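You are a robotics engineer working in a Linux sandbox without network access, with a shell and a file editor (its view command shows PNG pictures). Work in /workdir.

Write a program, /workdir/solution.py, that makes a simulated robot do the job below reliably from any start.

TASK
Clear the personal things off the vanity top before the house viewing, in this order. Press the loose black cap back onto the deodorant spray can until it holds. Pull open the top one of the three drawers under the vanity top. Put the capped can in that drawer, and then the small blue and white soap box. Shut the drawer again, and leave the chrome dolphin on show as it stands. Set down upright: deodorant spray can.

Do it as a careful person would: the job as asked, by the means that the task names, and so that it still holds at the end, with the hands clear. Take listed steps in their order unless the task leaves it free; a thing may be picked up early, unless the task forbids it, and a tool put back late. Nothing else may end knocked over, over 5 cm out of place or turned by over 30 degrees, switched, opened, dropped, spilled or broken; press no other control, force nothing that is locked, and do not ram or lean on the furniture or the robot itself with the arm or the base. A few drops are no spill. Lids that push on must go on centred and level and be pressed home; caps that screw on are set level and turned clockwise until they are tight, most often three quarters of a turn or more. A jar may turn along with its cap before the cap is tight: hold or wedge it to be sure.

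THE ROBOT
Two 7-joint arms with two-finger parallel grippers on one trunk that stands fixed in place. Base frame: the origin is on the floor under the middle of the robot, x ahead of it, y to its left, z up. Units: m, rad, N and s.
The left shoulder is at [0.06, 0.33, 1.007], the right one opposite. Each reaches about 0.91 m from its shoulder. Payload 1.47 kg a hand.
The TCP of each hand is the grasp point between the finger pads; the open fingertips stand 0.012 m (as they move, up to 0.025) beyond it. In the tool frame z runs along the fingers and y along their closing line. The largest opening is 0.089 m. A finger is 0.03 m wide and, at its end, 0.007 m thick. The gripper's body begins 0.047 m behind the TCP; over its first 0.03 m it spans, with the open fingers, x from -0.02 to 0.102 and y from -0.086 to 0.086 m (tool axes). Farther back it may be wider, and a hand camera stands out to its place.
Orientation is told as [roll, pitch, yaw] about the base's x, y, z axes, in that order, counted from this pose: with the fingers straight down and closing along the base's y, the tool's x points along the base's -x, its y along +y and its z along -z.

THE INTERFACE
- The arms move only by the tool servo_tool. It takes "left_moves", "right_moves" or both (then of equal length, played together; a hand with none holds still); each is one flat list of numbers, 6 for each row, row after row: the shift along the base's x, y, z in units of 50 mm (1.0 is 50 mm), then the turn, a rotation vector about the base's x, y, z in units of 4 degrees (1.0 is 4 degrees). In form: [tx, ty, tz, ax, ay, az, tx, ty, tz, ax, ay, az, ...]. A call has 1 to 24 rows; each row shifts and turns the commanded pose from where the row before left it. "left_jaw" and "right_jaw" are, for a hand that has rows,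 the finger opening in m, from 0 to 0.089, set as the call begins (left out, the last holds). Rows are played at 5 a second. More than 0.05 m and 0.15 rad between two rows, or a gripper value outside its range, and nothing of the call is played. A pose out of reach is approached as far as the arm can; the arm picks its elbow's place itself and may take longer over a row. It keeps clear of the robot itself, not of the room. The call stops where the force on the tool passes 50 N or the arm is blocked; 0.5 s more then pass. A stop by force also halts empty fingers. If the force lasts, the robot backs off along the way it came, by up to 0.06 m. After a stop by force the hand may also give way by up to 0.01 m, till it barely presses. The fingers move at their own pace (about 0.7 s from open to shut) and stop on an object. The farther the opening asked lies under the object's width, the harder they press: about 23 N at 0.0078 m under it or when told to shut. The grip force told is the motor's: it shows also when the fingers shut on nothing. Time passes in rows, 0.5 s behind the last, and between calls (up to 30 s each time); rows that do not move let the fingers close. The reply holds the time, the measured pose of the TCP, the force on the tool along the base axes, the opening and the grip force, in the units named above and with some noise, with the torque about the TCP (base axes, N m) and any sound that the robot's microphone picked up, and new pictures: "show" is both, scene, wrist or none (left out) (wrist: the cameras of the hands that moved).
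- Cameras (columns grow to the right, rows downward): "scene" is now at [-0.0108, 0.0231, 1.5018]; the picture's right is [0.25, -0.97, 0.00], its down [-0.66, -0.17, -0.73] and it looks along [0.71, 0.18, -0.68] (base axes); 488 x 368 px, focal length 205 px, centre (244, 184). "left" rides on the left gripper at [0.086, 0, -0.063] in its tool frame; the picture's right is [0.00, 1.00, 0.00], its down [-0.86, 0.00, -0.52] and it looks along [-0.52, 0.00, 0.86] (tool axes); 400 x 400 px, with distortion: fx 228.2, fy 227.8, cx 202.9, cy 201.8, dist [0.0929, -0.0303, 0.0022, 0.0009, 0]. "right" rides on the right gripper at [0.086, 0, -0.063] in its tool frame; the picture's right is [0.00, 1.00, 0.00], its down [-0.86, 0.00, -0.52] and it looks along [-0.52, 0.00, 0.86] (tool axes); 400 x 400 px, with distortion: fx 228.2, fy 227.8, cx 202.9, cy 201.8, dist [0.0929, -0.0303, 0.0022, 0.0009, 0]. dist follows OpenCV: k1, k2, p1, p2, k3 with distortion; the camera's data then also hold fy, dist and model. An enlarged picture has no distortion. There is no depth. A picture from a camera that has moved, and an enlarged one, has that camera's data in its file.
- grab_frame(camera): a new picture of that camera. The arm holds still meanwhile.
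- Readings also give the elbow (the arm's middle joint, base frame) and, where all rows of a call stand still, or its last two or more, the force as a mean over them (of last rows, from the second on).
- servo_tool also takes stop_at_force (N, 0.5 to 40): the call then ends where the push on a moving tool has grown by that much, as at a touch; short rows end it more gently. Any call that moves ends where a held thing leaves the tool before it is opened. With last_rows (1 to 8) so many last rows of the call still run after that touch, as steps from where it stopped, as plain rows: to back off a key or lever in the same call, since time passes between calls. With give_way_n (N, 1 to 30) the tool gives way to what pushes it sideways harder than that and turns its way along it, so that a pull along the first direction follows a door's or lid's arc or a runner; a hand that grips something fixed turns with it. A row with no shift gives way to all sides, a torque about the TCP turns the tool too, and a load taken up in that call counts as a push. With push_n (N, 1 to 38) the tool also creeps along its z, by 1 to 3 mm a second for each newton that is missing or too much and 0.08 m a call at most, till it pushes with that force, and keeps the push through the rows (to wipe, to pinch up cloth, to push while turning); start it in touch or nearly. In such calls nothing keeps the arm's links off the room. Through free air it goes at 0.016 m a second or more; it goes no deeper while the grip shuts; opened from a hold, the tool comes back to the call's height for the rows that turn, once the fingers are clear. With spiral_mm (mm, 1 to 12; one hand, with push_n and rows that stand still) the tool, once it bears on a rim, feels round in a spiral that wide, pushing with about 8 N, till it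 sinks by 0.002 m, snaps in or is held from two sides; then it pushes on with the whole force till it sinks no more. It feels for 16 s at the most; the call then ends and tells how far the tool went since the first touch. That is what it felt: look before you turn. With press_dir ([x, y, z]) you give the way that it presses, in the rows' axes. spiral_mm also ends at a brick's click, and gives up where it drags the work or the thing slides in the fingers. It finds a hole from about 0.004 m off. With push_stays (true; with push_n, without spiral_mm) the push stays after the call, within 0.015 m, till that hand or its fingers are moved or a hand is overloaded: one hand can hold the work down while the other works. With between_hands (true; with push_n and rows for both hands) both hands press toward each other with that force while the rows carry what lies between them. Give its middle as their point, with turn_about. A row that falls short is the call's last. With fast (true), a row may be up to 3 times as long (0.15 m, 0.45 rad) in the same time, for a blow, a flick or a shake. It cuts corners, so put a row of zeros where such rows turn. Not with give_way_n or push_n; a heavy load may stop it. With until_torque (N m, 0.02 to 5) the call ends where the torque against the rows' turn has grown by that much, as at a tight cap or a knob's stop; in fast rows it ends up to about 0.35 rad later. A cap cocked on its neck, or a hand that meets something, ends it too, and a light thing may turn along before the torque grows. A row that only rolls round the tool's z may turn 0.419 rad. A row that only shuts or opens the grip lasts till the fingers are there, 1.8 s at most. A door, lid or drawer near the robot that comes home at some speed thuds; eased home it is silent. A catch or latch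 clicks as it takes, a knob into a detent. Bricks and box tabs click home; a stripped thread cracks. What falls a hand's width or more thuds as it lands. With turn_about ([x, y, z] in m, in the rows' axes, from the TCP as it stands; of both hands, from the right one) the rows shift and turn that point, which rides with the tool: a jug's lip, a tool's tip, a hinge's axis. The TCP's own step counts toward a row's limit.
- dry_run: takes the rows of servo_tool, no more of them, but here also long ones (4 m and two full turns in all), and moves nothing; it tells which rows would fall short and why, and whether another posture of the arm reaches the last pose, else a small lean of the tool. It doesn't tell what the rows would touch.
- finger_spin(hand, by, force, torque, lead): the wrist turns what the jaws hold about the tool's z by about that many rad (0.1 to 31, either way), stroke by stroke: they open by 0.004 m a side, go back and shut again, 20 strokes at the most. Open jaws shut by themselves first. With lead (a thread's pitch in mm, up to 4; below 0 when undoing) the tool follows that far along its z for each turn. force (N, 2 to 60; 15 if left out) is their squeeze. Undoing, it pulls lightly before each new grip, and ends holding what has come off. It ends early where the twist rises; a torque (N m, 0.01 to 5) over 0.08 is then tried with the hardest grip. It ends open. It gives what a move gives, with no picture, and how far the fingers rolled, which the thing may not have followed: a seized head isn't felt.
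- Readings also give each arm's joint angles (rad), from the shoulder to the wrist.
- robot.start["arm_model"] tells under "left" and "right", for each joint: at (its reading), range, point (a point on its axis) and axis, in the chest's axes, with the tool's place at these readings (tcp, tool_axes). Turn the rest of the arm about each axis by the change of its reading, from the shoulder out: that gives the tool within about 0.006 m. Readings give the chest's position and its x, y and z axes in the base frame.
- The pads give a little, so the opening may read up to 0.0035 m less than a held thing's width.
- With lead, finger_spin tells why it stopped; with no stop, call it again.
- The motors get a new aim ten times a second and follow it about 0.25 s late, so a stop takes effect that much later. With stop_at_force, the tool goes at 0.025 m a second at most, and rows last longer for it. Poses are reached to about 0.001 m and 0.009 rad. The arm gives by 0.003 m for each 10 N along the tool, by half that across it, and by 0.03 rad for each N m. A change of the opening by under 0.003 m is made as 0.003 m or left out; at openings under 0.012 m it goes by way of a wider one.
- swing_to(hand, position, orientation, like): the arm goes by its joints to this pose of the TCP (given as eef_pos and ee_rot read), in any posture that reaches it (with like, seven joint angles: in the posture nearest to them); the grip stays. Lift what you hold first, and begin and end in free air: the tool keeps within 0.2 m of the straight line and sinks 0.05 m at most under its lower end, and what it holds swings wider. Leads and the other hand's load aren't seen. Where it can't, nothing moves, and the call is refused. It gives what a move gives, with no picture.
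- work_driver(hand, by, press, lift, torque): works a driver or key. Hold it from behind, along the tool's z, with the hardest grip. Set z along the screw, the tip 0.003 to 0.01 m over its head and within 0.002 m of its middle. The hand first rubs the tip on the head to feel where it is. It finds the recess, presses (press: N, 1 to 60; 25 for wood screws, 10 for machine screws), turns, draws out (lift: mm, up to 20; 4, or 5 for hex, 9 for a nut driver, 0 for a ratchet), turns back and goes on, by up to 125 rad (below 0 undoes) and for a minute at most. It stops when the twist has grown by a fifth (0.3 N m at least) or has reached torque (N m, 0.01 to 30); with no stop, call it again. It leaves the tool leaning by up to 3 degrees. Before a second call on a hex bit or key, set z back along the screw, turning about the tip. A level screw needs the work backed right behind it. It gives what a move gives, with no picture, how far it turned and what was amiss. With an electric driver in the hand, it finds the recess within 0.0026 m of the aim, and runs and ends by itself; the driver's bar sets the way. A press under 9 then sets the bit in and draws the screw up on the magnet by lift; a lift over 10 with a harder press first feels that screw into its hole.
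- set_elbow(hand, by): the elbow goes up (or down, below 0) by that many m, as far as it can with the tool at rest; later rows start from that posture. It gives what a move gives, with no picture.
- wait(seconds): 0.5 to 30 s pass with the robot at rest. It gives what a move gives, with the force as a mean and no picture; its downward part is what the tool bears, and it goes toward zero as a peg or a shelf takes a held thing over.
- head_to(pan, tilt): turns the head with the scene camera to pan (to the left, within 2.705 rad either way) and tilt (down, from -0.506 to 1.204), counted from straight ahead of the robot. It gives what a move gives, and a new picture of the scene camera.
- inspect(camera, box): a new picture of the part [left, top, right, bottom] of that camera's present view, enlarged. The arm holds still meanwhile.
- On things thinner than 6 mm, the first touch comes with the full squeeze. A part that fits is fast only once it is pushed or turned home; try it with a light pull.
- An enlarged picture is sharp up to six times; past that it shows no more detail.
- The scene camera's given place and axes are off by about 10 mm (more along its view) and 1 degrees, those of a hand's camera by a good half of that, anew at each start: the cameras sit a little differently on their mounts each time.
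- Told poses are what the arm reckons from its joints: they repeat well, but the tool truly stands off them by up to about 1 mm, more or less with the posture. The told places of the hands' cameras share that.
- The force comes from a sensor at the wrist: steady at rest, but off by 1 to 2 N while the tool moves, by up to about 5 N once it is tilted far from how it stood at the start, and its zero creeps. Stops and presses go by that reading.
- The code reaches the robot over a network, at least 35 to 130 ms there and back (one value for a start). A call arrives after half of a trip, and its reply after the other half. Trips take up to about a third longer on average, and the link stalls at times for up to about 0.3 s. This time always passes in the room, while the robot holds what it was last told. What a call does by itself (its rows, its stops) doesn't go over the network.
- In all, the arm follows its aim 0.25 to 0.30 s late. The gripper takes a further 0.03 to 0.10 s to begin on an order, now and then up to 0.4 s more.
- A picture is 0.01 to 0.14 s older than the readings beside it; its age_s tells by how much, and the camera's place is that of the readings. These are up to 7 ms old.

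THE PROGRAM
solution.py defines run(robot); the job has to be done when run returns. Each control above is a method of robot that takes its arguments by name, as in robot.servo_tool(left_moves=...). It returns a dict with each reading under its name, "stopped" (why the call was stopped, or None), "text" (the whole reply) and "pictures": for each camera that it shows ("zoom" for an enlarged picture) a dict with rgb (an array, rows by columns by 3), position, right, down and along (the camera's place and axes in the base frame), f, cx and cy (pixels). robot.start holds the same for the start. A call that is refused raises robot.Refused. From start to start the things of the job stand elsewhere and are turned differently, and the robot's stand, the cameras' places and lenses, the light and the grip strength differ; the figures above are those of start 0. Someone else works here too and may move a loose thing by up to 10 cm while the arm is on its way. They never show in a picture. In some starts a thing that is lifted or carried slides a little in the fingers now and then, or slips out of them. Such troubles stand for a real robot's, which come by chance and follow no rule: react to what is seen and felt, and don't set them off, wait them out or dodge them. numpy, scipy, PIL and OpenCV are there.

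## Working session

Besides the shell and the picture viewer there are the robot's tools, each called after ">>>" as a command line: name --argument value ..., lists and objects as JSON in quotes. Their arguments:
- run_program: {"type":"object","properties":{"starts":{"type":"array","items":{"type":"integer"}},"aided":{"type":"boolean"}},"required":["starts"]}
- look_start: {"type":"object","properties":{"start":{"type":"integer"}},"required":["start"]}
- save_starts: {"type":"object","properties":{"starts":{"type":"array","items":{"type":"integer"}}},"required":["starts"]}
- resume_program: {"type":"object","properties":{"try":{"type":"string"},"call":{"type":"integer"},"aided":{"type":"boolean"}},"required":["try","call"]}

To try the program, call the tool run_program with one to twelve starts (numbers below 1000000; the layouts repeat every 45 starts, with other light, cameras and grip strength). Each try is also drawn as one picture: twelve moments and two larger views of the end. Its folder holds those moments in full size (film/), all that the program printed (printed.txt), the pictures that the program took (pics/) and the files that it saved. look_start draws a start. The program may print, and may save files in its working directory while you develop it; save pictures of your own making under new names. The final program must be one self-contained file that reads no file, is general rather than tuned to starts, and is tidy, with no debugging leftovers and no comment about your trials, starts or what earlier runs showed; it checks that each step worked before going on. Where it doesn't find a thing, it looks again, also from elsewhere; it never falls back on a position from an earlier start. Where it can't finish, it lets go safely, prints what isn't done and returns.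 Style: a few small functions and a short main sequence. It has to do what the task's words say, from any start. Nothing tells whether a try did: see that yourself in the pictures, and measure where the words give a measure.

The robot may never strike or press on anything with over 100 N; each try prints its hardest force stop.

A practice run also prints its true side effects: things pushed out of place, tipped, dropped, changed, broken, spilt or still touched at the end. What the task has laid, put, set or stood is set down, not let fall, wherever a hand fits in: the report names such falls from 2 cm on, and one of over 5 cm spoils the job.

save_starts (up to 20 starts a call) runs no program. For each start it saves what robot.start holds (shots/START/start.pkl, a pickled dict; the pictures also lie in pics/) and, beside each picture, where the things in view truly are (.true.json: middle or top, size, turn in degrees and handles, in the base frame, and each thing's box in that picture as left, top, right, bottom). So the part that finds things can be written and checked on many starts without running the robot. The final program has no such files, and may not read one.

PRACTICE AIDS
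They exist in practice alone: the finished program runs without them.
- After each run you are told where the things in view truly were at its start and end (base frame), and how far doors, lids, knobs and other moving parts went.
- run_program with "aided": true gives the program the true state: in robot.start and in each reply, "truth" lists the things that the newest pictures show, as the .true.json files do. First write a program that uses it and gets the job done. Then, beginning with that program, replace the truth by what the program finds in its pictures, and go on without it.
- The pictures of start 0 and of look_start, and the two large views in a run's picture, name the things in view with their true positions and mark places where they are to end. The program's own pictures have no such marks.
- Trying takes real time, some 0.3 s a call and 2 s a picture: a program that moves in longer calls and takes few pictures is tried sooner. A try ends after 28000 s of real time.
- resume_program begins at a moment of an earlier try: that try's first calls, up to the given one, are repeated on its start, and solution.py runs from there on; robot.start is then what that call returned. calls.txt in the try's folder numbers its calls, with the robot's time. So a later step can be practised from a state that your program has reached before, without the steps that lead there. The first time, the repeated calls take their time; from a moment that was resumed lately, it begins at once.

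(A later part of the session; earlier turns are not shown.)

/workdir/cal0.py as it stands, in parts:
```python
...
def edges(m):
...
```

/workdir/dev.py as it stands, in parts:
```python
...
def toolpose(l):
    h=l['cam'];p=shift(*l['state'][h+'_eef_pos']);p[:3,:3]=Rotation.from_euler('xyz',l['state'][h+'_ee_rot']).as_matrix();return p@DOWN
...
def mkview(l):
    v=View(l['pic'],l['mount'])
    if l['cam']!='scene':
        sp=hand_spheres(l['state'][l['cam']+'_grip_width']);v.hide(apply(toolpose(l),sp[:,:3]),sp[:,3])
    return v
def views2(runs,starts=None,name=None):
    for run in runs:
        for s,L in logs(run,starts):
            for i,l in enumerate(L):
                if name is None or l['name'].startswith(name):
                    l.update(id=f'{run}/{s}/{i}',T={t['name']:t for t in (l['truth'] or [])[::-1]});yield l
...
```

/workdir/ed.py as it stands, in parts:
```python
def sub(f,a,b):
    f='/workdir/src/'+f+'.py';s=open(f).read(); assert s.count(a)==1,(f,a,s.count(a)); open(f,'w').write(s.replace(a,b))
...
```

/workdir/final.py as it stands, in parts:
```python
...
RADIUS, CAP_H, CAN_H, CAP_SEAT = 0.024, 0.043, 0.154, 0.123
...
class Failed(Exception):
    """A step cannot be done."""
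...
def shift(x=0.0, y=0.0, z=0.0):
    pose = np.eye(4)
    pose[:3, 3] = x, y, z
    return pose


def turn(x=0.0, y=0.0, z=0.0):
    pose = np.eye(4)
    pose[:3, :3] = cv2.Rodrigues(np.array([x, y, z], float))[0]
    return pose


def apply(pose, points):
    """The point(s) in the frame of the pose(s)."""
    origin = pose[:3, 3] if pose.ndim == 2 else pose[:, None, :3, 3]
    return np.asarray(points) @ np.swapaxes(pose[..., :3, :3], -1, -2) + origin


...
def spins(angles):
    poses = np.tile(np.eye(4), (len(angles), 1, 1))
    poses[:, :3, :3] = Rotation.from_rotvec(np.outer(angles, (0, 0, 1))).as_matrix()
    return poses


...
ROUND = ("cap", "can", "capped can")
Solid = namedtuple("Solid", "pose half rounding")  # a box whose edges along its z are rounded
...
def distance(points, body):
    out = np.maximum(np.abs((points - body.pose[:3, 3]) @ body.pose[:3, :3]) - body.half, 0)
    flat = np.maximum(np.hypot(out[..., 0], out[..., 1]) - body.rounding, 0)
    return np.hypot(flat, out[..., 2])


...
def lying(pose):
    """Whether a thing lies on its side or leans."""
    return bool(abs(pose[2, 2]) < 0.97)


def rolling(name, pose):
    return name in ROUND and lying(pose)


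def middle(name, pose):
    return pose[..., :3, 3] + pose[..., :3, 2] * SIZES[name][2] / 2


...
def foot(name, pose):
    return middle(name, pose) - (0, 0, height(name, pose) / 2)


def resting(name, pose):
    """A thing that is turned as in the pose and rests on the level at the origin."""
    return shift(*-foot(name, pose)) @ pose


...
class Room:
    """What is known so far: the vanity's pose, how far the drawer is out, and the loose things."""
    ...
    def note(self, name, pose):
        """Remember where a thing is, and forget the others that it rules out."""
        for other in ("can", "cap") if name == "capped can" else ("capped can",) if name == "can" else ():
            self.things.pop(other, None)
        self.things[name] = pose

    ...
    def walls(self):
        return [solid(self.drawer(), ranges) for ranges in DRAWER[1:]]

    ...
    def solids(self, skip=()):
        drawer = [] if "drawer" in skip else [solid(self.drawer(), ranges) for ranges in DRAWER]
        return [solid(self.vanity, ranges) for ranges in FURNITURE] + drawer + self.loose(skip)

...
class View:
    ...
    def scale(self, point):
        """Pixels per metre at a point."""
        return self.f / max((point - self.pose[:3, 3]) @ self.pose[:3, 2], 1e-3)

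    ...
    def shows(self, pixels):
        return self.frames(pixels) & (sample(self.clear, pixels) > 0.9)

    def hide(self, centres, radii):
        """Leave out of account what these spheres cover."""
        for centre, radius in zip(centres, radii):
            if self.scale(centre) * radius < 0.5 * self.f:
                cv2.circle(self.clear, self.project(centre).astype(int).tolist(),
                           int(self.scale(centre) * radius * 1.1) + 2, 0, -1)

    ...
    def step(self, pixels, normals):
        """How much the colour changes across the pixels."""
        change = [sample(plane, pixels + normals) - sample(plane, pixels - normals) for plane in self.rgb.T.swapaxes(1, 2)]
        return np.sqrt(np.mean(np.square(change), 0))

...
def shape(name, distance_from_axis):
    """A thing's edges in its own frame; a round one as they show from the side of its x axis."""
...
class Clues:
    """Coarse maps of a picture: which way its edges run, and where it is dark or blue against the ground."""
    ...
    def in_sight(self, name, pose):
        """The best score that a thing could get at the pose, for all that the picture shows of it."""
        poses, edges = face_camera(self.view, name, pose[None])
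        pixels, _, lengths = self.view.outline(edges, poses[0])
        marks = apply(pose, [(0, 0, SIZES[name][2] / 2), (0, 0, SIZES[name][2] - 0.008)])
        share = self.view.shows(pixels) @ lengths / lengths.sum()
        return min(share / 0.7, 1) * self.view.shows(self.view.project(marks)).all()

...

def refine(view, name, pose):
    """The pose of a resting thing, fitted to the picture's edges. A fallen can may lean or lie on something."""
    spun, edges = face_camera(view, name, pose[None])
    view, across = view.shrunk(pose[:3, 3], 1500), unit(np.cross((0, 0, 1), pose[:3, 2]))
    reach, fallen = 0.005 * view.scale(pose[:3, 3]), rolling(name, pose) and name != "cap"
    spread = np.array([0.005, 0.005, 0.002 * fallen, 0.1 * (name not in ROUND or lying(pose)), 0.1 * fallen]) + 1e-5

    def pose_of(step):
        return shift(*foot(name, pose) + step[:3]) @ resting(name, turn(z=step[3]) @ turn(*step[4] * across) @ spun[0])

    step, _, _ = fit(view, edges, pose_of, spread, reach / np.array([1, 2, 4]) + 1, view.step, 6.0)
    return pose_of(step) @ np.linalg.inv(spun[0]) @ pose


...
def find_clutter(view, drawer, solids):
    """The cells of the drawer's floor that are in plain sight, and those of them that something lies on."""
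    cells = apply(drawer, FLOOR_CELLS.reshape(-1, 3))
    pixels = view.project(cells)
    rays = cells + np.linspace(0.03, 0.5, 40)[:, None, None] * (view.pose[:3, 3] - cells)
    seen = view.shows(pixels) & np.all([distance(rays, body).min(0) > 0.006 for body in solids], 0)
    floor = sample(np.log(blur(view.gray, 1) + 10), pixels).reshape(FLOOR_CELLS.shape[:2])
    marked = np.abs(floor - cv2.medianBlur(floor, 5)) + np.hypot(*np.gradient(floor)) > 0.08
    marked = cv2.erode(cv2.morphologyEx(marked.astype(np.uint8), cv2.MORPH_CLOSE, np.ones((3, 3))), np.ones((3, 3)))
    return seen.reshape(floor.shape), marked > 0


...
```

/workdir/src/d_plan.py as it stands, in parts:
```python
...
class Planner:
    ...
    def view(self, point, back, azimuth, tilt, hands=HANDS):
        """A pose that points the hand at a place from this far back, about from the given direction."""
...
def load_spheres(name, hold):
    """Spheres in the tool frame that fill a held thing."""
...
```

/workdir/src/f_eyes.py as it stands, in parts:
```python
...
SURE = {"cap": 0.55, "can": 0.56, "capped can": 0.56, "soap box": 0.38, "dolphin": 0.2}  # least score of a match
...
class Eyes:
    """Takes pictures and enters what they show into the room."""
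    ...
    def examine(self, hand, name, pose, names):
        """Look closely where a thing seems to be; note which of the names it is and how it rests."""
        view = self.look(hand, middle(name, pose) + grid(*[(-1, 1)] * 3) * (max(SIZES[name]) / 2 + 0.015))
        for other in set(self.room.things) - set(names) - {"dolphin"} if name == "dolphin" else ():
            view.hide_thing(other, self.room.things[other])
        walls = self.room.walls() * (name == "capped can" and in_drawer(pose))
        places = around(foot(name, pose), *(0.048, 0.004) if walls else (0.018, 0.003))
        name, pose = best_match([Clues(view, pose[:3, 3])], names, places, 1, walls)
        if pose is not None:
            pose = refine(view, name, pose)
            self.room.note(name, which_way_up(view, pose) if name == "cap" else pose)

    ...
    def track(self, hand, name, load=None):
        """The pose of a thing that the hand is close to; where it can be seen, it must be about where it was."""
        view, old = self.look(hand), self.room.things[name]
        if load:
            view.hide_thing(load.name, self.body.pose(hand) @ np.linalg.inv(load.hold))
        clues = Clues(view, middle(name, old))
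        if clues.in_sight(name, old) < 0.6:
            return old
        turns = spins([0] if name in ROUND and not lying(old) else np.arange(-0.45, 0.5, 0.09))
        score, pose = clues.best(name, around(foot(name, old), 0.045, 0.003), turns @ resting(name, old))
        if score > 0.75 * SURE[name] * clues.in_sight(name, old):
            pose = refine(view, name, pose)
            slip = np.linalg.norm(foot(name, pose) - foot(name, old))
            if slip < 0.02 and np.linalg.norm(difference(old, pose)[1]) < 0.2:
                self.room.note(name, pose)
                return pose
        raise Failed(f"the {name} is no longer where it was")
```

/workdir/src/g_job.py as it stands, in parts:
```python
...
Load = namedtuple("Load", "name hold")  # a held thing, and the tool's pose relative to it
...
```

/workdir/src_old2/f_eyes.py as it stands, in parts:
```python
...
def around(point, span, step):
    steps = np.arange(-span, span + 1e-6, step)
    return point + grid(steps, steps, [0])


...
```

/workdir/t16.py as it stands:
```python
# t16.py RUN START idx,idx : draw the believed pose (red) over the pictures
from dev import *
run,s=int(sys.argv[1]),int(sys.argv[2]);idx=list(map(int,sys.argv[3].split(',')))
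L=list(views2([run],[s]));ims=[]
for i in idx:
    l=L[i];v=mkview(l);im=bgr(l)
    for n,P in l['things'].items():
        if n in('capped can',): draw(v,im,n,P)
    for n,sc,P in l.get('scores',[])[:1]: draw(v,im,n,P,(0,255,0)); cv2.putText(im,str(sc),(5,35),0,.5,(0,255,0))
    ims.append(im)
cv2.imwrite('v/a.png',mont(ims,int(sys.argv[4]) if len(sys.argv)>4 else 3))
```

View /workdir/v/a.png

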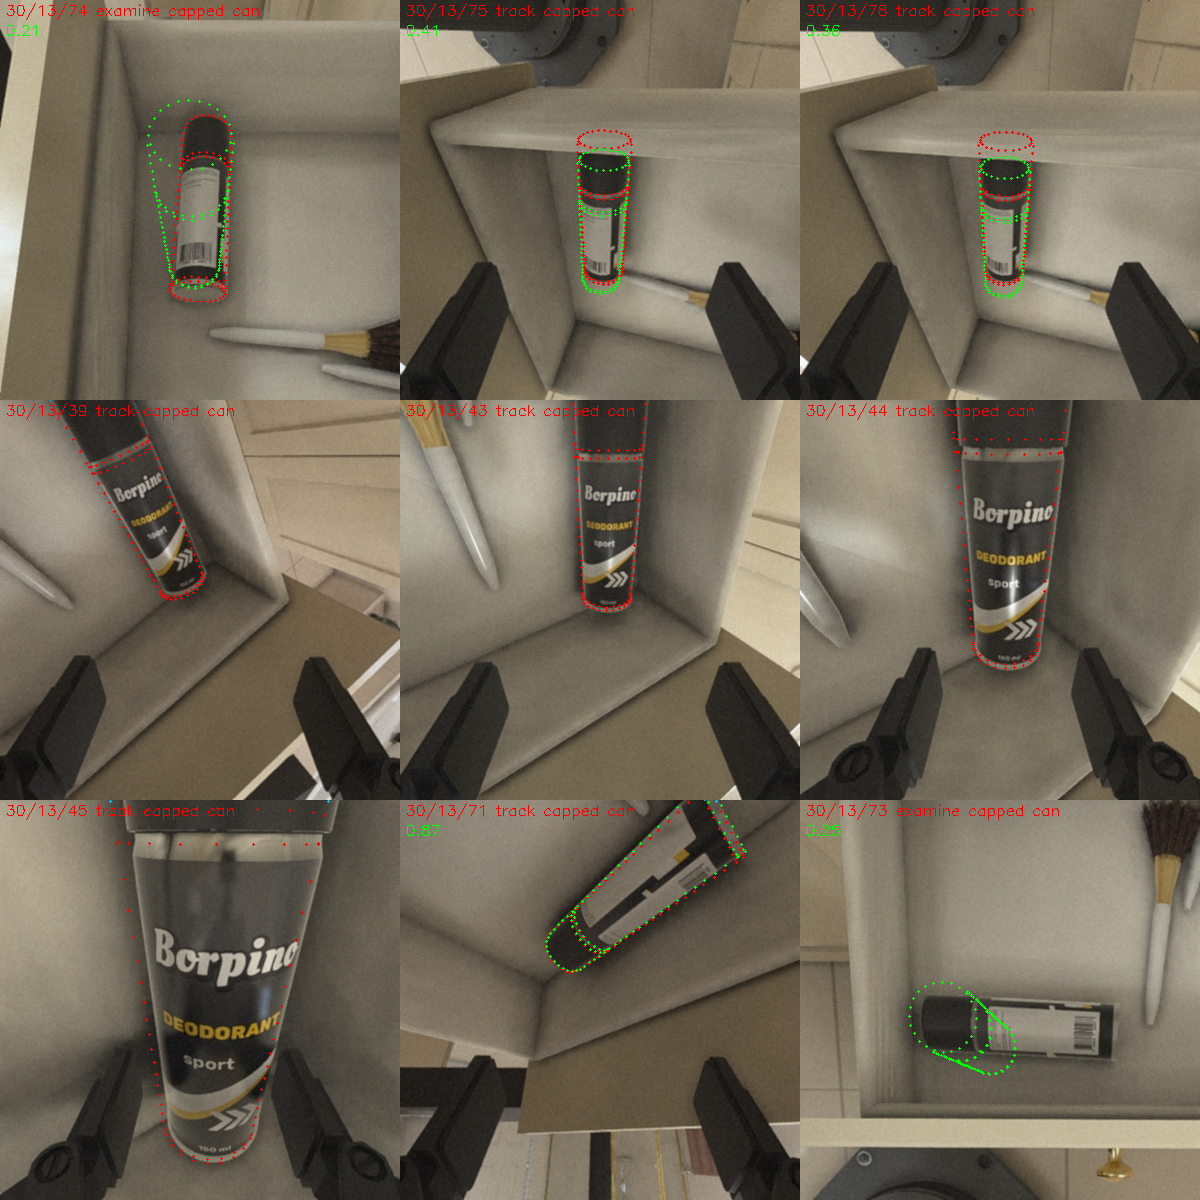

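```bash
cd /workdir && export OMP_NUM_THREADS=1 OPENBLAS_NUM_THREADS=1 && cp -r src src_old5 && cat ed.py && python - <<'E'
from ed import *
sub('f_see','''    def hide(self, centres, radii):''','''    def screened(self, points, solids, margin):
        """Which of the points have one of the solids within the margin of their line of sight."""
        rays = points + np.linspace(0.03, 0.9, 70)[:, None, None] * (self.pose[:3, 3] - points)
        return np.any([distance(rays, body).min(0) <= margin for body in solids], 0)

    def hide(self, centres, radii):''')
sub('f_find','''    rays = cells + np.linspace(0.03, 0.5, 40)[:, None, None] * (view.pose[:3, 3] - cells)
    seen = view.shows(pixels) & np.all([distance(rays, body).min(0) > 0.006 for body in solids], 0)
''','''    seen = view.shows(pixels) & ~view.screened(cells, solids, 0.006)
''')
sub('f_find','''def refine(view, name, pose):
    """The pose of a resting thing, fitted to the picture's edges. A fallen can may lean or lie on something."""''','''def refine(view, name, pose, propped=False):
    """The pose of a resting thing, fitted to the picture's edges; its height and slope too if it may be propped up."""''')
sub('f_find','''    reach, fallen = 0.005 * view.scale(pose[:3, 3]), rolling(name, pose) and name != "cap"
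    spread = np.array([0.005, 0.005, 0.002 * fallen, 0.1 * (name not in ROUND or lying(pose)), 0.1 * fallen]) + 1e-5

    def pose_of(step):
        return shift(*foot(name, pose) + step[:3]) @ resting(name, turn(z=step[3]) @ turn(*step[4] * across) @ spun[0])
''','''    reach, turnable = 0.005 * view.scale(pose[:3, 3]), name not in ROUND or lying(pose)
    spread = np.array([0.005, 0.005, 0.002 * propped, 0.1 * turnable, 0.1 * propped]) + 1e-5

    def pose_of(step):
        place = foot(name, pose) + (step[0], step[1], max(step[2], -0.002))
        return shift(*place) @ resting(name, turn(z=step[3]) @ turn(*step[4] * across) @ spun[0])
''')
sub('f_eyes','''            pose = refine(view, name, pose)
            self.room.note(name, which''','''            pose = refine(view, name, pose, bool(walls) and lying(pose))
            self.room.note(name, which''')
s=open('src/f_eyes.py').read()
i=s.index('        clues = Clues(view, middle(name, old))')
s=s[:i]+'''        parts = apply(old, load_spheres(name, np.eye(4))[:, :3] + (0, 0, 0.01))
        view.hide(parts, RADIUS * view.screened(parts, self.room.solids((name,)), 0.0))
        clues = Clues(view, middle(name, old))
        if clues.in_sight(name, old) < 0.6:
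            return old
        turns = spins([0] if name in ROUND and not lying(old) else np.arange(-0.45, 0.5, 0.09)) @ resting(name, old)
        score, pose = clues.best(name, around(foot(name, old), 0.012, 0.003), turns[4:-4] if len(turns) > 1 else turns)
        rival, _ = clues.best(name, around(foot(name, old), 0.045, 0.003), turns)
        if score < max(0.75 * SURE[name] * clues.in_sight(name, old), rival - 0.12):
            raise Failed(f"the {name} is no longer where it was")
        self.room.note(name, refine(view, name, pose))
        return self.room.things[name]
'''
open('src/f_eyes.py','w').write(s)
E
cat > ev9.py <<'E'
# replay all logged track pictures: near score, rival, result vs truth
from dev import *
import types
TN={'cap':'lid','can':'deodorant can','capped can':'deodorant can'}
runs=eval(sys.argv[1])
best=Clues.best;SC=[]
def b2(s,*a): r=best(s,*a);SC.append(round(float(r[0]),2));return r
Clues.best=b2
for l in views2(runs,None,'track'):
    name=l['name'][6:];room=Room();room.vanity=l['vanity'];room.out=l['out'];room.things=dict(l['things']);room.brushes=[Solid(*b) for b in l['brushes']]
    E=Eyes.__new__(Eyes);E.room=room;E.look=lambda h:mkview(l);E.body=types.SimpleNamespace(pose=lambda h:toolpose(l))
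    old=room.things[name];SC.clear();t=l['T'].get(TN.get(name,name))
    def err(P):
        if not t: return None
        c=apply(P,(0,0,.077)) if 'can' in name else middle(name,P)
        return ((c-t['centre'])[:2]*1e3).round()
    try: P=E.track(l['cam'],name,l['load'] and Load(*l['load']));r='ok' if SC else 'unseen';e=err(P)
    except Failed: r='FAIL';e=None
    eo=err(old)
    if r!='ok' or SC[1]-SC[0]>.02 or SC[0]<.6 or (e is not None and abs(e).max()>4): print(l['id'],name,'ly'*lying(old),r,SC,'old',eo,'new',e)
E
ls runs | awk -F_ '{print $1}' | uniq -c | tail -12; time python ev9.py "[20,21,22,23,24,25,27,28,29,30]"
```

```text
def sub(f,a,b):
    f='/workdir/src/'+f+'.py';s=open(f).read(); assert s.count(a)==1,(f,a,s.count(a)); open(f,'w').write(s.replace(a,b))
def between(f,a,b,new):
    f='/workdir/src/'+f+'.py';s=open(f).read(); i=s.index(a); j=s.index(b,i) if b else len(s); open(f,'w').write(s[:i]+new+s[j:])
      2 018
      2 019
      6 020
      4 021
      6 022
      1 023
      1 024
      6 025
      1 027
      1 028
      1 029
      2 030
20/3/8 cap  unseen [] old [-4.  0.] new [-4.  0.]
20/3/9 cap  unseen [] old [-1.  1.] new [-1.  1.]
20/3/11 can  unseen [] old [-3. -1.] new [-3. -1.]
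20/3/23 capped can  unseen [] old [-1. -1.] new [-1. -1.]
20/3/24 capped can  unseen [] old [-1. -0.] new [-1. -0.]
20/5/8 cap  unseen [] old [-3.  1.] new [-3.  1.]
20/5/23 capped can  unseen [] old [-1.  2.] new [-1.  2.]
20/5/24 capped can  unseen [] old [-0.  1.] new [-0.  1.]
20/7/8 cap  unseen [] old [1. 0.] new [1. 0.]
20/7/9 cap  unseen [] old [-0.  0.] new [-0.  0.]
20/7/10 cap  unseen [] old [-1.  0.] new [-1.  0.]
20/7/11 can  unseen [] old [2. 0.] new [2. 0.]
20/7/23 capped can  unseen [] old [2. 1.] new [2. 1.]
20/7/24 capped can  unseen [] old [-1.  1.] new [-1.  1.]
20/7/25 capped can  unseen [] old [-1.  1.] new [-1.  1.]
20/8/9 cap  unseen [] old [1. 1.] new [1. 1.]
20/8/10 cap  unseen [] old [ 1. -1.] new [ 1. -1.]
20/8/11 cap  unseen [] old [ 1. -0.] new [ 1. -0.]
20/8/12 can  unseen [] old [1. 1.] new [1. 1.]
20/8/24 capped can  unseen [] old [1. 1.] new [1. 1.]
20/8/25 capped can  unseen [] old [-0. -1.] new [-0. -1.]
20/8/26 capped can  unseen [] old [-0. -1.] new [-0. -1.]
20/10/8 cap  unseen [] old [-0.  0.] new [-0.  0.]
20/10/9 cap  unseen [] old [-1. -1.] new [-1. -1.]
20/10/10 cap  unseen [] old [-1. -1.] new [-1. -1.]
20/10/11 can  unseen [] old [ 2. -1.] new [ 2. -1.]
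20/10/23 capped can  unseen [] old [ 2. -2.] new [ 2. -2.]
20/10/24 capped can  unseen [] old [-0. -1.] new [-0. -1.]
20/10/25 capped can  unseen [] old [-1. -1.] new [-1. -1.]
20/10/35 soap box  FAIL [-0.0, 0.53] old [-57.  62.] new None
20/46/8 can  unseen [] old [-1.  1.] new [-1.  1.]
20/46/9 can  unseen [] old [-1. -0.] new [-1. -0.]
20/46/17 cap  unseen [] old [-1.  2.] new [-1.  2.]
20/46/18 cap  unseen [] old [-0.  1.] new [-0.  1.]
20/46/19 cap  unseen [] old [-0.  1.] new [-0.  1.]
20/46/20 can  unseen [] old [-0.  1.] new [-0.  1.]
20/46/33 capped can  unseen [] old [-2.  3.] new [-2.  3.]
20/46/34 capped can  unseen [] old [-2. -1.] new [-2. -1.]
21/2/8 cap  unseen [] old [6. 0.] new [6. 0.]
21/2/9 cap  unseen [] old [ 1. -0.] new [ 1. -0.]
21/2/10 cap  unseen [] old [0. 0.] new [0. 0.]
21/2/11 can  unseen [] old [ 6. -1.] new [ 6. -1.]
21/9/8 cap  unseen [] old [ 2. -0.] new [ 2. -0.]
21/9/9 cap  unseen [] old [ 0. -0.] new [ 0. -0.]
21/9/11 can  unseen [] old [1. 0.] new [1. 0.]
21/9/23 capped can  unseen [] old [2. 1.] new [2. 1.]
21/9/24 capped can  unseen [] old [ 1. -1.] new [ 1. -1.]
21/9/28 capped can ly unseen [] old [1. 1.] new [1. 1.]
21/9/31 capped can ly unseen [] old [2. 1.] new [2. 1.]
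21/9/39 capped can ly ok [0.44, 0.44] old [ 0. -1.] new [-0. -1.]
21/9/42 capped can ly unseen [] old [6. 1.] new [6. 1.]
21/9/43 capped can ly unseen [] old [4. 1.] new [4. 1.]
21/9/44 capped can ly ok [0.55, 0.55] old [5. 0.] new [ 7. -2.]
21/9/54 soap box  FAIL [0.24, 0.75] old [ -7. -50.] new None
21/13/9 cap  unseen [] old [-0.  5.] new [-0.  5.]
21/13/10 cap  unseen [] old [-0.  1.] new [-0.  1.]
21/13/11 cap  unseen [] old [-0.  0.] new [-0.  0.]
21/13/12 can  unseen [] old [-0.  5.] new [-0.  5.]
21/13/24 capped can  unseen [] old [-1.  3.] new [-1.  3.]
21/13/25 capped can  unseen [] old [2. 3.] new [2. 3.]
21/44/8 cap  unseen [] old [-8. 13.] new [-8. 13.]
21/44/9 cap  unseen [] old [-1.  1.] new [-1.  1.]
21/44/11 can  unseen [] old [-11.  12.] new [-11.  12.]
21/44/23 capped can  unseen [] old [-13.  12.] new [-13.  12.]
21/44/30 capped can  unseen [] old [-13.  12.] new [-13.  12.]
21/44/31 capped can  unseen [] old [-1.  2.] new [-1.  2.]
21/44/32 capped can  unseen [] old [-0.  1.] new [-0.  1.]
21/44/35 capped can ly unseen [] old [-12.   9.] new [-12.   9.]
21/44/38 capped can ly unseen [] old [-12.   8.] new [-12.   8.]
21/44/41 capped can ly FAIL [0.39, 0.42] old [-24.  16.] new None
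21/44/47 capped can ly unseen [] old [-12.  10.] new [-12.  10.]
21/44/50 capped can ly unseen [] old [-12.   9.] new [-12.   9.]
21/44/51 capped can ly unseen [] old [-8.  5.] new [-8.  5.]
21/44/52 capped can ly unseen [] old [-8.  4.] new [-8.  4.]
21/44/63 soap box  ok [0.45, 0.45] old [-1.  0.] new [-1. -0.]
22/45/10 cap  unseen [] old [ 0. -1.] new [ 0. -1.]
22/45/11 cap  unseen [] old [ 0. -1.] new [ 0. -1.]
22/45/12 cap  unseen [] old [-0. -0.] new [-0. -0.]
22/45/13 can  unseen [] old [-0. -1.] new [-0. -1.]
22/45/25 capped can  unseen [] old [-0. -0.] new [-0. -0.]
22/45/26 capped can  unseen [] old [-0. -1.] new [-0. -1.]
22/45/27 capped can  unseen [] old [-0. -0.] new [-0. -0.]
22/47/10 cap  unseen [] old [1. 1.] new [1. 1.]
22/47/11 cap  unseen [] old [-0.  1.] new [-0.  1.]
22/47/12 cap  unseen [] old [-1.  2.] new [-1.  2.]
22/47/13 can  unseen [] old [3. 0.] new [3. 0.]
22/47/25 capped can  unseen [] old [1. 2.] new [1. 2.]
22/47/26 capped can  unseen [] old [-1.  1.] new [-1.  1.]
22/47/44 soap box  FAIL [0.26, 0.51] old [-64.  15.] new None
22/48/10 cap  unseen [] old [2. 1.] new [2. 1.]
22/48/11 cap  unseen [] old [ 0. -0.] new [ 0. -0.]
22/48/13 can  unseen [] old [2. 1.] new [2. 1.]
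22/48/25 capped can  unseen [] old [1. 1.] new [1. 1.]
22/48/26 capped can  unseen [] old [-1.  0.] new [-1.  0.]
22/48/30 capped can ly unseen [] old [-2.  2.] new [-2.  2.]
22/48/33 capped can ly unseen [] old [-2. 15.] new [-2. 15.]
22/48/36 capped can ly unseen [] old [-2. 15.] new [-2. 15.]
22/48/42 capped can ly unseen [] old [-1.  3.] new [-1.  3.]
22/48/60 capped can ly unseen [] old [-2.  2.] new [-2.  2.]
22/48/66 capped can ly unseen [] old [-1.  2.] new [-1.  2.]
22/48/72 capped can ly unseen [] old [-2.  3.] new [-2.  3.]
22/56/10 cap  unseen [] old [2. 1.] new [2. 1.]
22/56/11 cap  unseen [] old [-0.  0.] new [-0.  0.]
22/56/12 cap  unseen [] old [-0. -0.] new [-0. -0.]
22/56/13 can  unseen [] old [1. 1.] new [1. 1.]
22/56/25 capped can  unseen [] old [2. 1.] new [2. 1.]
22/56/26 capped can  unseen [] old [-1.  0.] new [-1.  0.]
22/59/10 cap  unseen [] old [ 0. -0.] new [ 0. -0.]
22/59/11 cap  unseen [] old [ 1. -1.] new [ 1. -1.]
22/59/20 cap ly unseen [] old [-1.  4.] new [-1.  4.]
22/59/36 cap ly unseen [] old [0. 1.] new [0. 1.]
22/59/46 cap ly unseen [] old [-0.  1.] new [-0.  1.]
22/59/55 cap  unseen [] old [ 0. -1.] new [ 0. -1.]
22/59/56 cap  unseen [] old [ 1. -0.] new [ 1. -0.]
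22/59/64 cap  unseen [] old [ 1. -3.] new [ 1. -3.]
22/59/65 cap  unseen [] old [ 0. -0.] new [ 0. -0.]
22/59/66 cap  unseen [] old [ 1. -0.] new [ 1. -0.]
22/59/74 cap ly unseen [] old [-3.  3.] new [-3.  3.]
22/59/83 cap  unseen [] old [ 0. -2.] new [ 0. -2.]
22/59/84 cap  unseen [] old [1. 0.] new [1. 0.]
22/59/86 can  unseen [] old [ 1. -2.] new [ 1. -2.]
22/59/98 capped can  unseen [] old [-1. -0.] new [-1. -0.]
22/59/99 capped can  unseen [] old [-0.  1.] new [-0.  1.]
22/59/100 capped can  unseen [] old [0. 1.] new [0. 1.]
22/79/10 cap  unseen [] old [ 2. -1.] new [ 2. -1.]
22/79/11 cap  unseen [] old [ 1. -1.] new [ 1. -1.]
22/79/13 can  unseen [] old [ 2. -1.] new [ 2. -1.]
22/79/25 capped can  unseen [] old [1. 0.] new [1. 0.]
22/79/26 capped can  unseen [] old [-1.  0.] new [-1.  0.]
22/79/34 capped can  unseen [] old [1. 0.] new [1. 0.]
22/79/35 capped can  unseen [] old [-0. -1.] new [-0. -1.]
22/79/36 capped can  ok [0.58, 0.58] old [ 1. -0.] new [2. 1.]
22/79/46 soap box  FAIL [-0.0, 0.11] old [68. 71.] new None
25/48/10 cap  unseen [] old [2. 1.] new [2. 1.]
25/48/11 cap  unseen [] old [ 0. -0.] new [ 0. -0.]
25/48/19 cap  unseen [] old [1. 1.] new [1. 1.]
25/48/20 cap  unseen [] old [1. 1.] new [1. 1.]
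25/48/21 cap  unseen [] old [1. 0.] new [1. 0.]
25/48/22 can  unseen [] old [1. 1.] new [1. 1.]
25/48/34 capped can  unseen [] old [1. 1.] new [1. 1.]
25/48/35 capped can  unseen [] old [ 0. -1.] new [ 0. -1.]
25/50/10 cap  unseen [] old [1. 0.] new [1. 0.]
25/50/13 can  unseen [] old [2. 0.] new [2. 0.]
25/50/25 capped can  unseen [] old [1. 0.] new [1. 0.]
25/50/26 capped can  unseen [] old [0. 1.] new [0. 1.]
25/50/30 capped can ly unseen [] old [  5. -18.] new [  5. -18.]
25/50/33 capped can ly FAIL [0.17, 0.39] old [  4. -23.] new None
25/50/36 capped can ly FAIL [0.17, 0.24] old [ -0. -23.] new None
25/50/39 capped can ly unseen [] old [  1. -24.] new [  1. -24.]
25/50/42 capped can ly FAIL [0.21, 0.36] old [  5. -24.] new None
25/50/45 capped can ly unseen [] old [ -0. -23.] new [ -0. -23.]
25/50/48 capped can ly FAIL [0.15, 0.23] old [ -0. -24.] new None
25/50/51 capped can ly FAIL [0.16, 0.23] old [  0. -23.] new None
25/53/10 cap  unseen [] old [-1.  0.] new [-1.  0.]
25/53/11 cap  unseen [] old [-1.  0.] new [-1.  0.]
25/53/12 cap  unseen [] old [-0.  0.] new [-0.  0.]
25/53/13 can  unseen [] old [-1.  1.] new [-1.  1.]
25/53/25 capped can  unseen [] old [-2.  0.] new [-2.  0.]
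25/53/26 capped can  unseen [] old [-1. -0.] new [-1. -0.]
25/53/27 capped can  unseen [] old [-0. -0.] new [-0. -0.]
25/58/10 cap  unseen [] old [3. 3.] new [3. 3.]
25/58/11 cap  unseen [] old [ 1. -0.] new [ 1. -0.]
25/58/12 cap  unseen [] old [ 1. -0.] new [ 1. -0.]
25/58/13 can  unseen [] old [2. 2.] new [2. 2.]
25/58/25 capped can  unseen [] old [2. 2.] new [2. 2.]
25/58/26 capped can  unseen [] old [-1.  1.] new [-1.  1.]
25/67/10 cap  unseen [] old [0. 1.] new [0. 1.]
25/67/11 cap  unseen [] old [-0.  0.] new [-0.  0.]
25/67/12 cap  unseen [] old [-0.  0.] new [-0.  0.]
25/67/13 can  unseen [] old [-0.  0.] new [-0.  0.]
25/67/25 capped can  unseen [] old [1. 1.] new [1. 1.]
25/67/26 capped can  unseen [] old [-1.  0.] new [-1.  0.]
25/67/27 capped can  unseen [] old [-1. -0.] new [-1. -0.]
25/87/10 cap  unseen [] old [-3.  2.] new [-3.  2.]
25/87/11 cap  unseen [] old [1. 0.] new [1. 0.]
25/87/12 cap  unseen [] old [-0.  0.] new [-0.  0.]
25/87/13 can  unseen [] old [-0.  3.] new [-0.  3.]
25/87/25 capped can  unseen [] old [-4. -0.] new [-4. -0.]
25/87/26 capped can  unseen [] old [1. 1.] new [1. 1.]
25/87/36 capped can ly unseen [] old [-2.  1.] new [-2.  1.]
25/87/37 capped can ly unseen [] old [-0.  1.] new [-0.  1.]
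25/87/38 capped can ly unseen [] old [ 0. -0.] new [ 0. -0.]
25/87/45 capped can  unseen [] old [-0.  0.] new [-0.  0.]
25/87/46 capped can  unseen [] old [1. 0.] new [1. 0.]
27/48/2 capped can ly unseen [] old [0. 2.] new [0. 2.]
27/48/5 capped can ly unseen [] old [-0.  2.] new [-0.  2.]
27/48/8 capped can ly unseen [] old [-3. 20.] new [-3. 20.]
29/50/67 capped can ly FAIL [0.38, 0.39] old [ -4. -19.] new None
30/0/10 cap  unseen [] old [1. 1.] new [1. 1.]
30/0/11 cap  unseen [] old [-0. -0.] new [-0. -0.]
30/0/12 cap  unseen [] old [ 0. -0.] new [ 0. -0.]
30/0/13 can  unseen [] old [-0.  0.] new [-0.  0.]
30/0/25 capped can  unseen [] old [-0.  0.] new [-0.  0.]
30/0/26 capped can  unseen [] old [-0. -1.] new [-0. -1.]
30/0/27 capped can  unseen [] old [-0. -0.] new [-0. -0.]
30/0/31 capped can  unseen [] old [-1.  1.] new [-1.  1.]
30/0/32 capped can  unseen [] old [-0. -1.] new [-0. -1.]
30/0/39 capped can  unseen [] old [1. 1.] new [1. 1.]
30/0/40 capped can  unseen [] old [-0. -0.] new [-0. -0.]
30/0/45 capped can ly unseen [] old [ 0. -2.] new [ 0. -2.]
30/0/51 capped can ly unseen [] old [-0.  2.] new [-0.  2.]
30/0/62 capped can ly unseen [] old [-3. -0.] new [-3. -0.]
30/0/63 capped can ly unseen [] old [-1.  0.] new [-1.  0.]
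30/0/66 capped can ly unseen [] old [-3. -0.] new [-3. -0.]
30/0/67 capped can ly unseen [] old [-1. -1.] new [-1. -1.]
30/0/68 capped can ly unseen [] old [-1.  3.] new [-1.  3.]
30/0/71 capped can ly unseen [] old [-4. -0.] new [-4. -0.]
30/0/73 capped can ly unseen [] old [-1.  3.] new [-1.  3.]
30/0/77 capped can ly unseen [] old [-1. -0.] new [-1. -0.]
30/0/78 capped can ly unseen [] old [-1.  3.] new [-1.  3.]
30/0/81 capped can ly unseen [] old [-3. -1.] new [-3. -1.]
30/0/82 capped can ly unseen [] old [-1.  0.] new [-1.  0.]
30/0/83 capped can ly ok [0.54, 0.64] old [-1.  3.] new [-1.  8.]
30/0/86 capped can ly unseen [] old [-3. -0.] new [-3. -0.]
30/0/88 capped can ly unseen [] old [-1.  3.] new [-1.  3.]
30/13/10 cap  unseen [] old [-2.  4.] new [-2.  4.]
30/13/11 cap  unseen [] old [-1.  1.] new [-1.  1.]
30/13/12 cap  unseen [] old [-1.  1.] new [-1.  1.]
30/13/13 can  unseen [] old [-3.  3.] new [-3.  3.]
30/13/25 capped can  unseen [] old [-2.  3.] new [-2.  3.]
30/13/26 capped can  unseen [] old [1. 2.] new [1. 2.]
30/13/31 capped can ly unseen [] old [1. 2.] new [1. 2.]
30/13/35 capped can ly unseen [] old [-1.  2.] new [-1.  2.]
30/13/39 capped can ly unseen [] old [-2.  3.] new [-2.  3.]
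30/13/43 capped can ly unseen [] old [-2.  2.] new [-2.  2.]
30/13/44 capped can ly unseen [] old [-2.  2.] new [-2.  2.]
30/13/45 capped can ly unseen [] old [-2.  2.] new [-2.  2.]
30/13/52 capped can  unseen [] old [-2.  1.] new [-2.  1.]
30/13/53 capped can  unseen [] old [1. 2.] new [1. 2.]
30/13/57 capped can  unseen [] old [-3.  0.] new [-3.  0.]
30/13/58 capped can  unseen [] old [2. 1.] new [2. 1.]
30/13/65 capped can  unseen [] old [-1.  1.] new [-1.  1.]
30/13/66 capped can  unseen [] old [1. 1.] new [1. 1.]
30/13/71 capped can ly unseen [] old [0. 0.] new [0. 0.]
30/13/75 capped can ly unseen [] old [-0.  0.] new [-0.  0.]
30/13/78 capped can ly unseen [] old [-2.  1.] new [-2.  1.]
30/13/81 capped can ly unseen [] old [-2.  2.] new [-2.  2.]
30/13/84 capped can ly unseen [] old [-2.  2.] new [-2.  2.]
30/13/87 capped can ly unseen [] old [-2.  1.] new [-2.  1.]
30/13/90 capped can ly unseen [] old [-3.  1.] new [-3.  1.]
30/13/93 capped can ly unseen [] old [-2.  1.] new [-2.  1.]
30/13/96 capped can ly unseen [] old [-3.  1.] new [-3.  1.]
real	1m20.448s
user	1m17.904s
sys	0m2.197s
```

```bash
cd /workdir && export OMP_NUM_THREADS=1 OPENBLAS_NUM_THREADS=1 && python - <<'E'
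from ed import *
sub('f_eyes','''        parts = apply(old, load_spheres(name, np.eye(4))[:, :3] + (0, 0, 0.01))
        view.hide(parts, RADIUS * view.screened(parts, self.room.solids((name,)), 0.0))
''','''        parts = apply(old, shape(name, 1.0).points) + (0, 0, 0.004)
        view.hide(parts[view.screened(parts, self.room.walls(), 0.0)], [0.01] * len(parts))
''')
E
time python ev9.py "[22,25,27,29,30]" | head -70
```

```text
22/47/44 soap box  FAIL [0.26, 0.5] old [-64.  15.] new None
22/48/33 capped can ly ok [0.75, 0.75] old [-2. 15.] new [-0. 13.]
22/48/36 capped can ly ok [0.62, 0.62] old [-2. 15.] new [ 0. 11.]
22/79/46 soap box  FAIL [0.0, 0.11] old [68. 71.] new None
25/50/30 capped can ly unseen [] old [  5. -18.] new [  5. -18.]
25/50/33 capped can ly FAIL [0.25, 0.37] old [  4. -23.] new None
25/50/36 capped can ly FAIL [0.16, 0.24] old [ -0. -23.] new None
25/50/39 capped can ly FAIL [0.16, 0.22] old [  1. -24.] new None
25/50/42 capped can ly FAIL [0.24, 0.37] old [  5. -24.] new None
25/50/45 capped can ly FAIL [0.15, 0.22] old [ -0. -23.] new None
25/50/48 capped can ly FAIL [0.15, 0.22] old [ -0. -24.] new None
25/50/51 capped can ly FAIL [0.16, 0.23] old [  0. -23.] new None
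25/53/27 capped can  unseen [] old [-0. -0.] new [-0. -0.]
25/87/38 capped can ly unseen [] old [ 0. -0.] new [ 0. -0.]
27/48/2 capped can ly ok [0.71, 0.71] old [0. 2.] new [-7.  3.]
27/48/5 capped can ly ok [0.74, 0.74] old [-0.  2.] new [-11.   8.]
27/48/8 capped can ly ok [0.49, 0.58] old [-3. 20.] new [-10.  21.]
29/50/67 capped can ly FAIL [0.38, 0.39] old [ -4. -19.] new None
30/0/51 capped can ly ok [0.58, 0.63] old [-0.  2.] new [-1.  2.]
30/0/68 capped can ly ok [0.54, 0.64] old [-1.  3.] new [-1.  8.]
30/0/73 capped can ly FAIL [0.52, 0.65] old [-1.  3.] new None
30/0/78 capped can ly FAIL [0.51, 0.65] old [-1.  3.] new None
30/0/83 capped can ly ok [0.54, 0.64] old [-1.  3.] new [-1.  8.]
30/0/88 capped can ly FAIL [0.52, 0.65] old [-1.  3.] new None
30/13/39 capped can ly unseen [] old [-2.  3.] new [-2.  3.]
30/13/43 capped can ly unseen [] old [-2.  2.] new [-2.  2.]
30/13/44 capped can ly unseen [] old [-2.  2.] new [-2.  2.]
30/13/45 capped can ly unseen [] old [-2.  2.] new [-2.  2.]
30/13/75 capped can ly unseen [] old [-0.  0.] new [-0.  0.]
30/13/78 capped can ly unseen [] old [-2.  1.] new [-2.  1.]
30/13/81 capped can ly unseen [] old [-2.  2.] new [-2.  2.]
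30/13/84 capped can ly unseen [] old [-2.  2.] new [-2.  2.]
30/13/87 capped can ly unseen [] old [-2.  1.] new [-2.  1.]
30/13/90 capped can ly unseen [] old [-3.  1.] new [-3.  1.]
30/13/93 capped can ly unseen [] old [-2.  1.] new [-2.  1.]
30/13/96 capped can ly unseen [] old [-3.  1.] new [-3.  1.]
real	1m38.613s
user	1m33.500s
sys	0m2.043s
```

```bash
cd /workdir && export OMP_NUM_THREADS=1 OPENBLAS_NUM_THREADS=1 && sed -i 's/rival - 0.12/rival - 0.2/' src/f_eyes.py && python t16.py 27 48 1,2,4,5,7,8; grep -n "#[0-9] " runs/027_start48/notes.txt | cut -c1-140
```

```text
1:358 #1 examine capped can -> capped can [-0.196  0.026  0.596] 0.0 0.83 err [0. 8.] tilt 90
3:380 #2 track capped can -> capped can [-0.203  0.027  0.596] 0.0 0.79 err [-7.  8.] tilt 90
6:418 #4 examine capped can -> capped can [-0.189  0.063  0.596] 0.0 0.83 err [-1.  8.] tilt 90
8:437 #5 track capped can -> capped can [-0.195  0.067  0.596] 0.0 0.79 err [-6. 12.] tilt 90
12:472 #7 examine capped can -> capped can [-0.179  0.042  0.596] 0.0 0.68 err [-4. 26.] tilt 90
16:491 #8 track capped can -> capped can [-0.183  0.044  0.596] 0.0 0.63 err [-8. 27.] tilt 90
```

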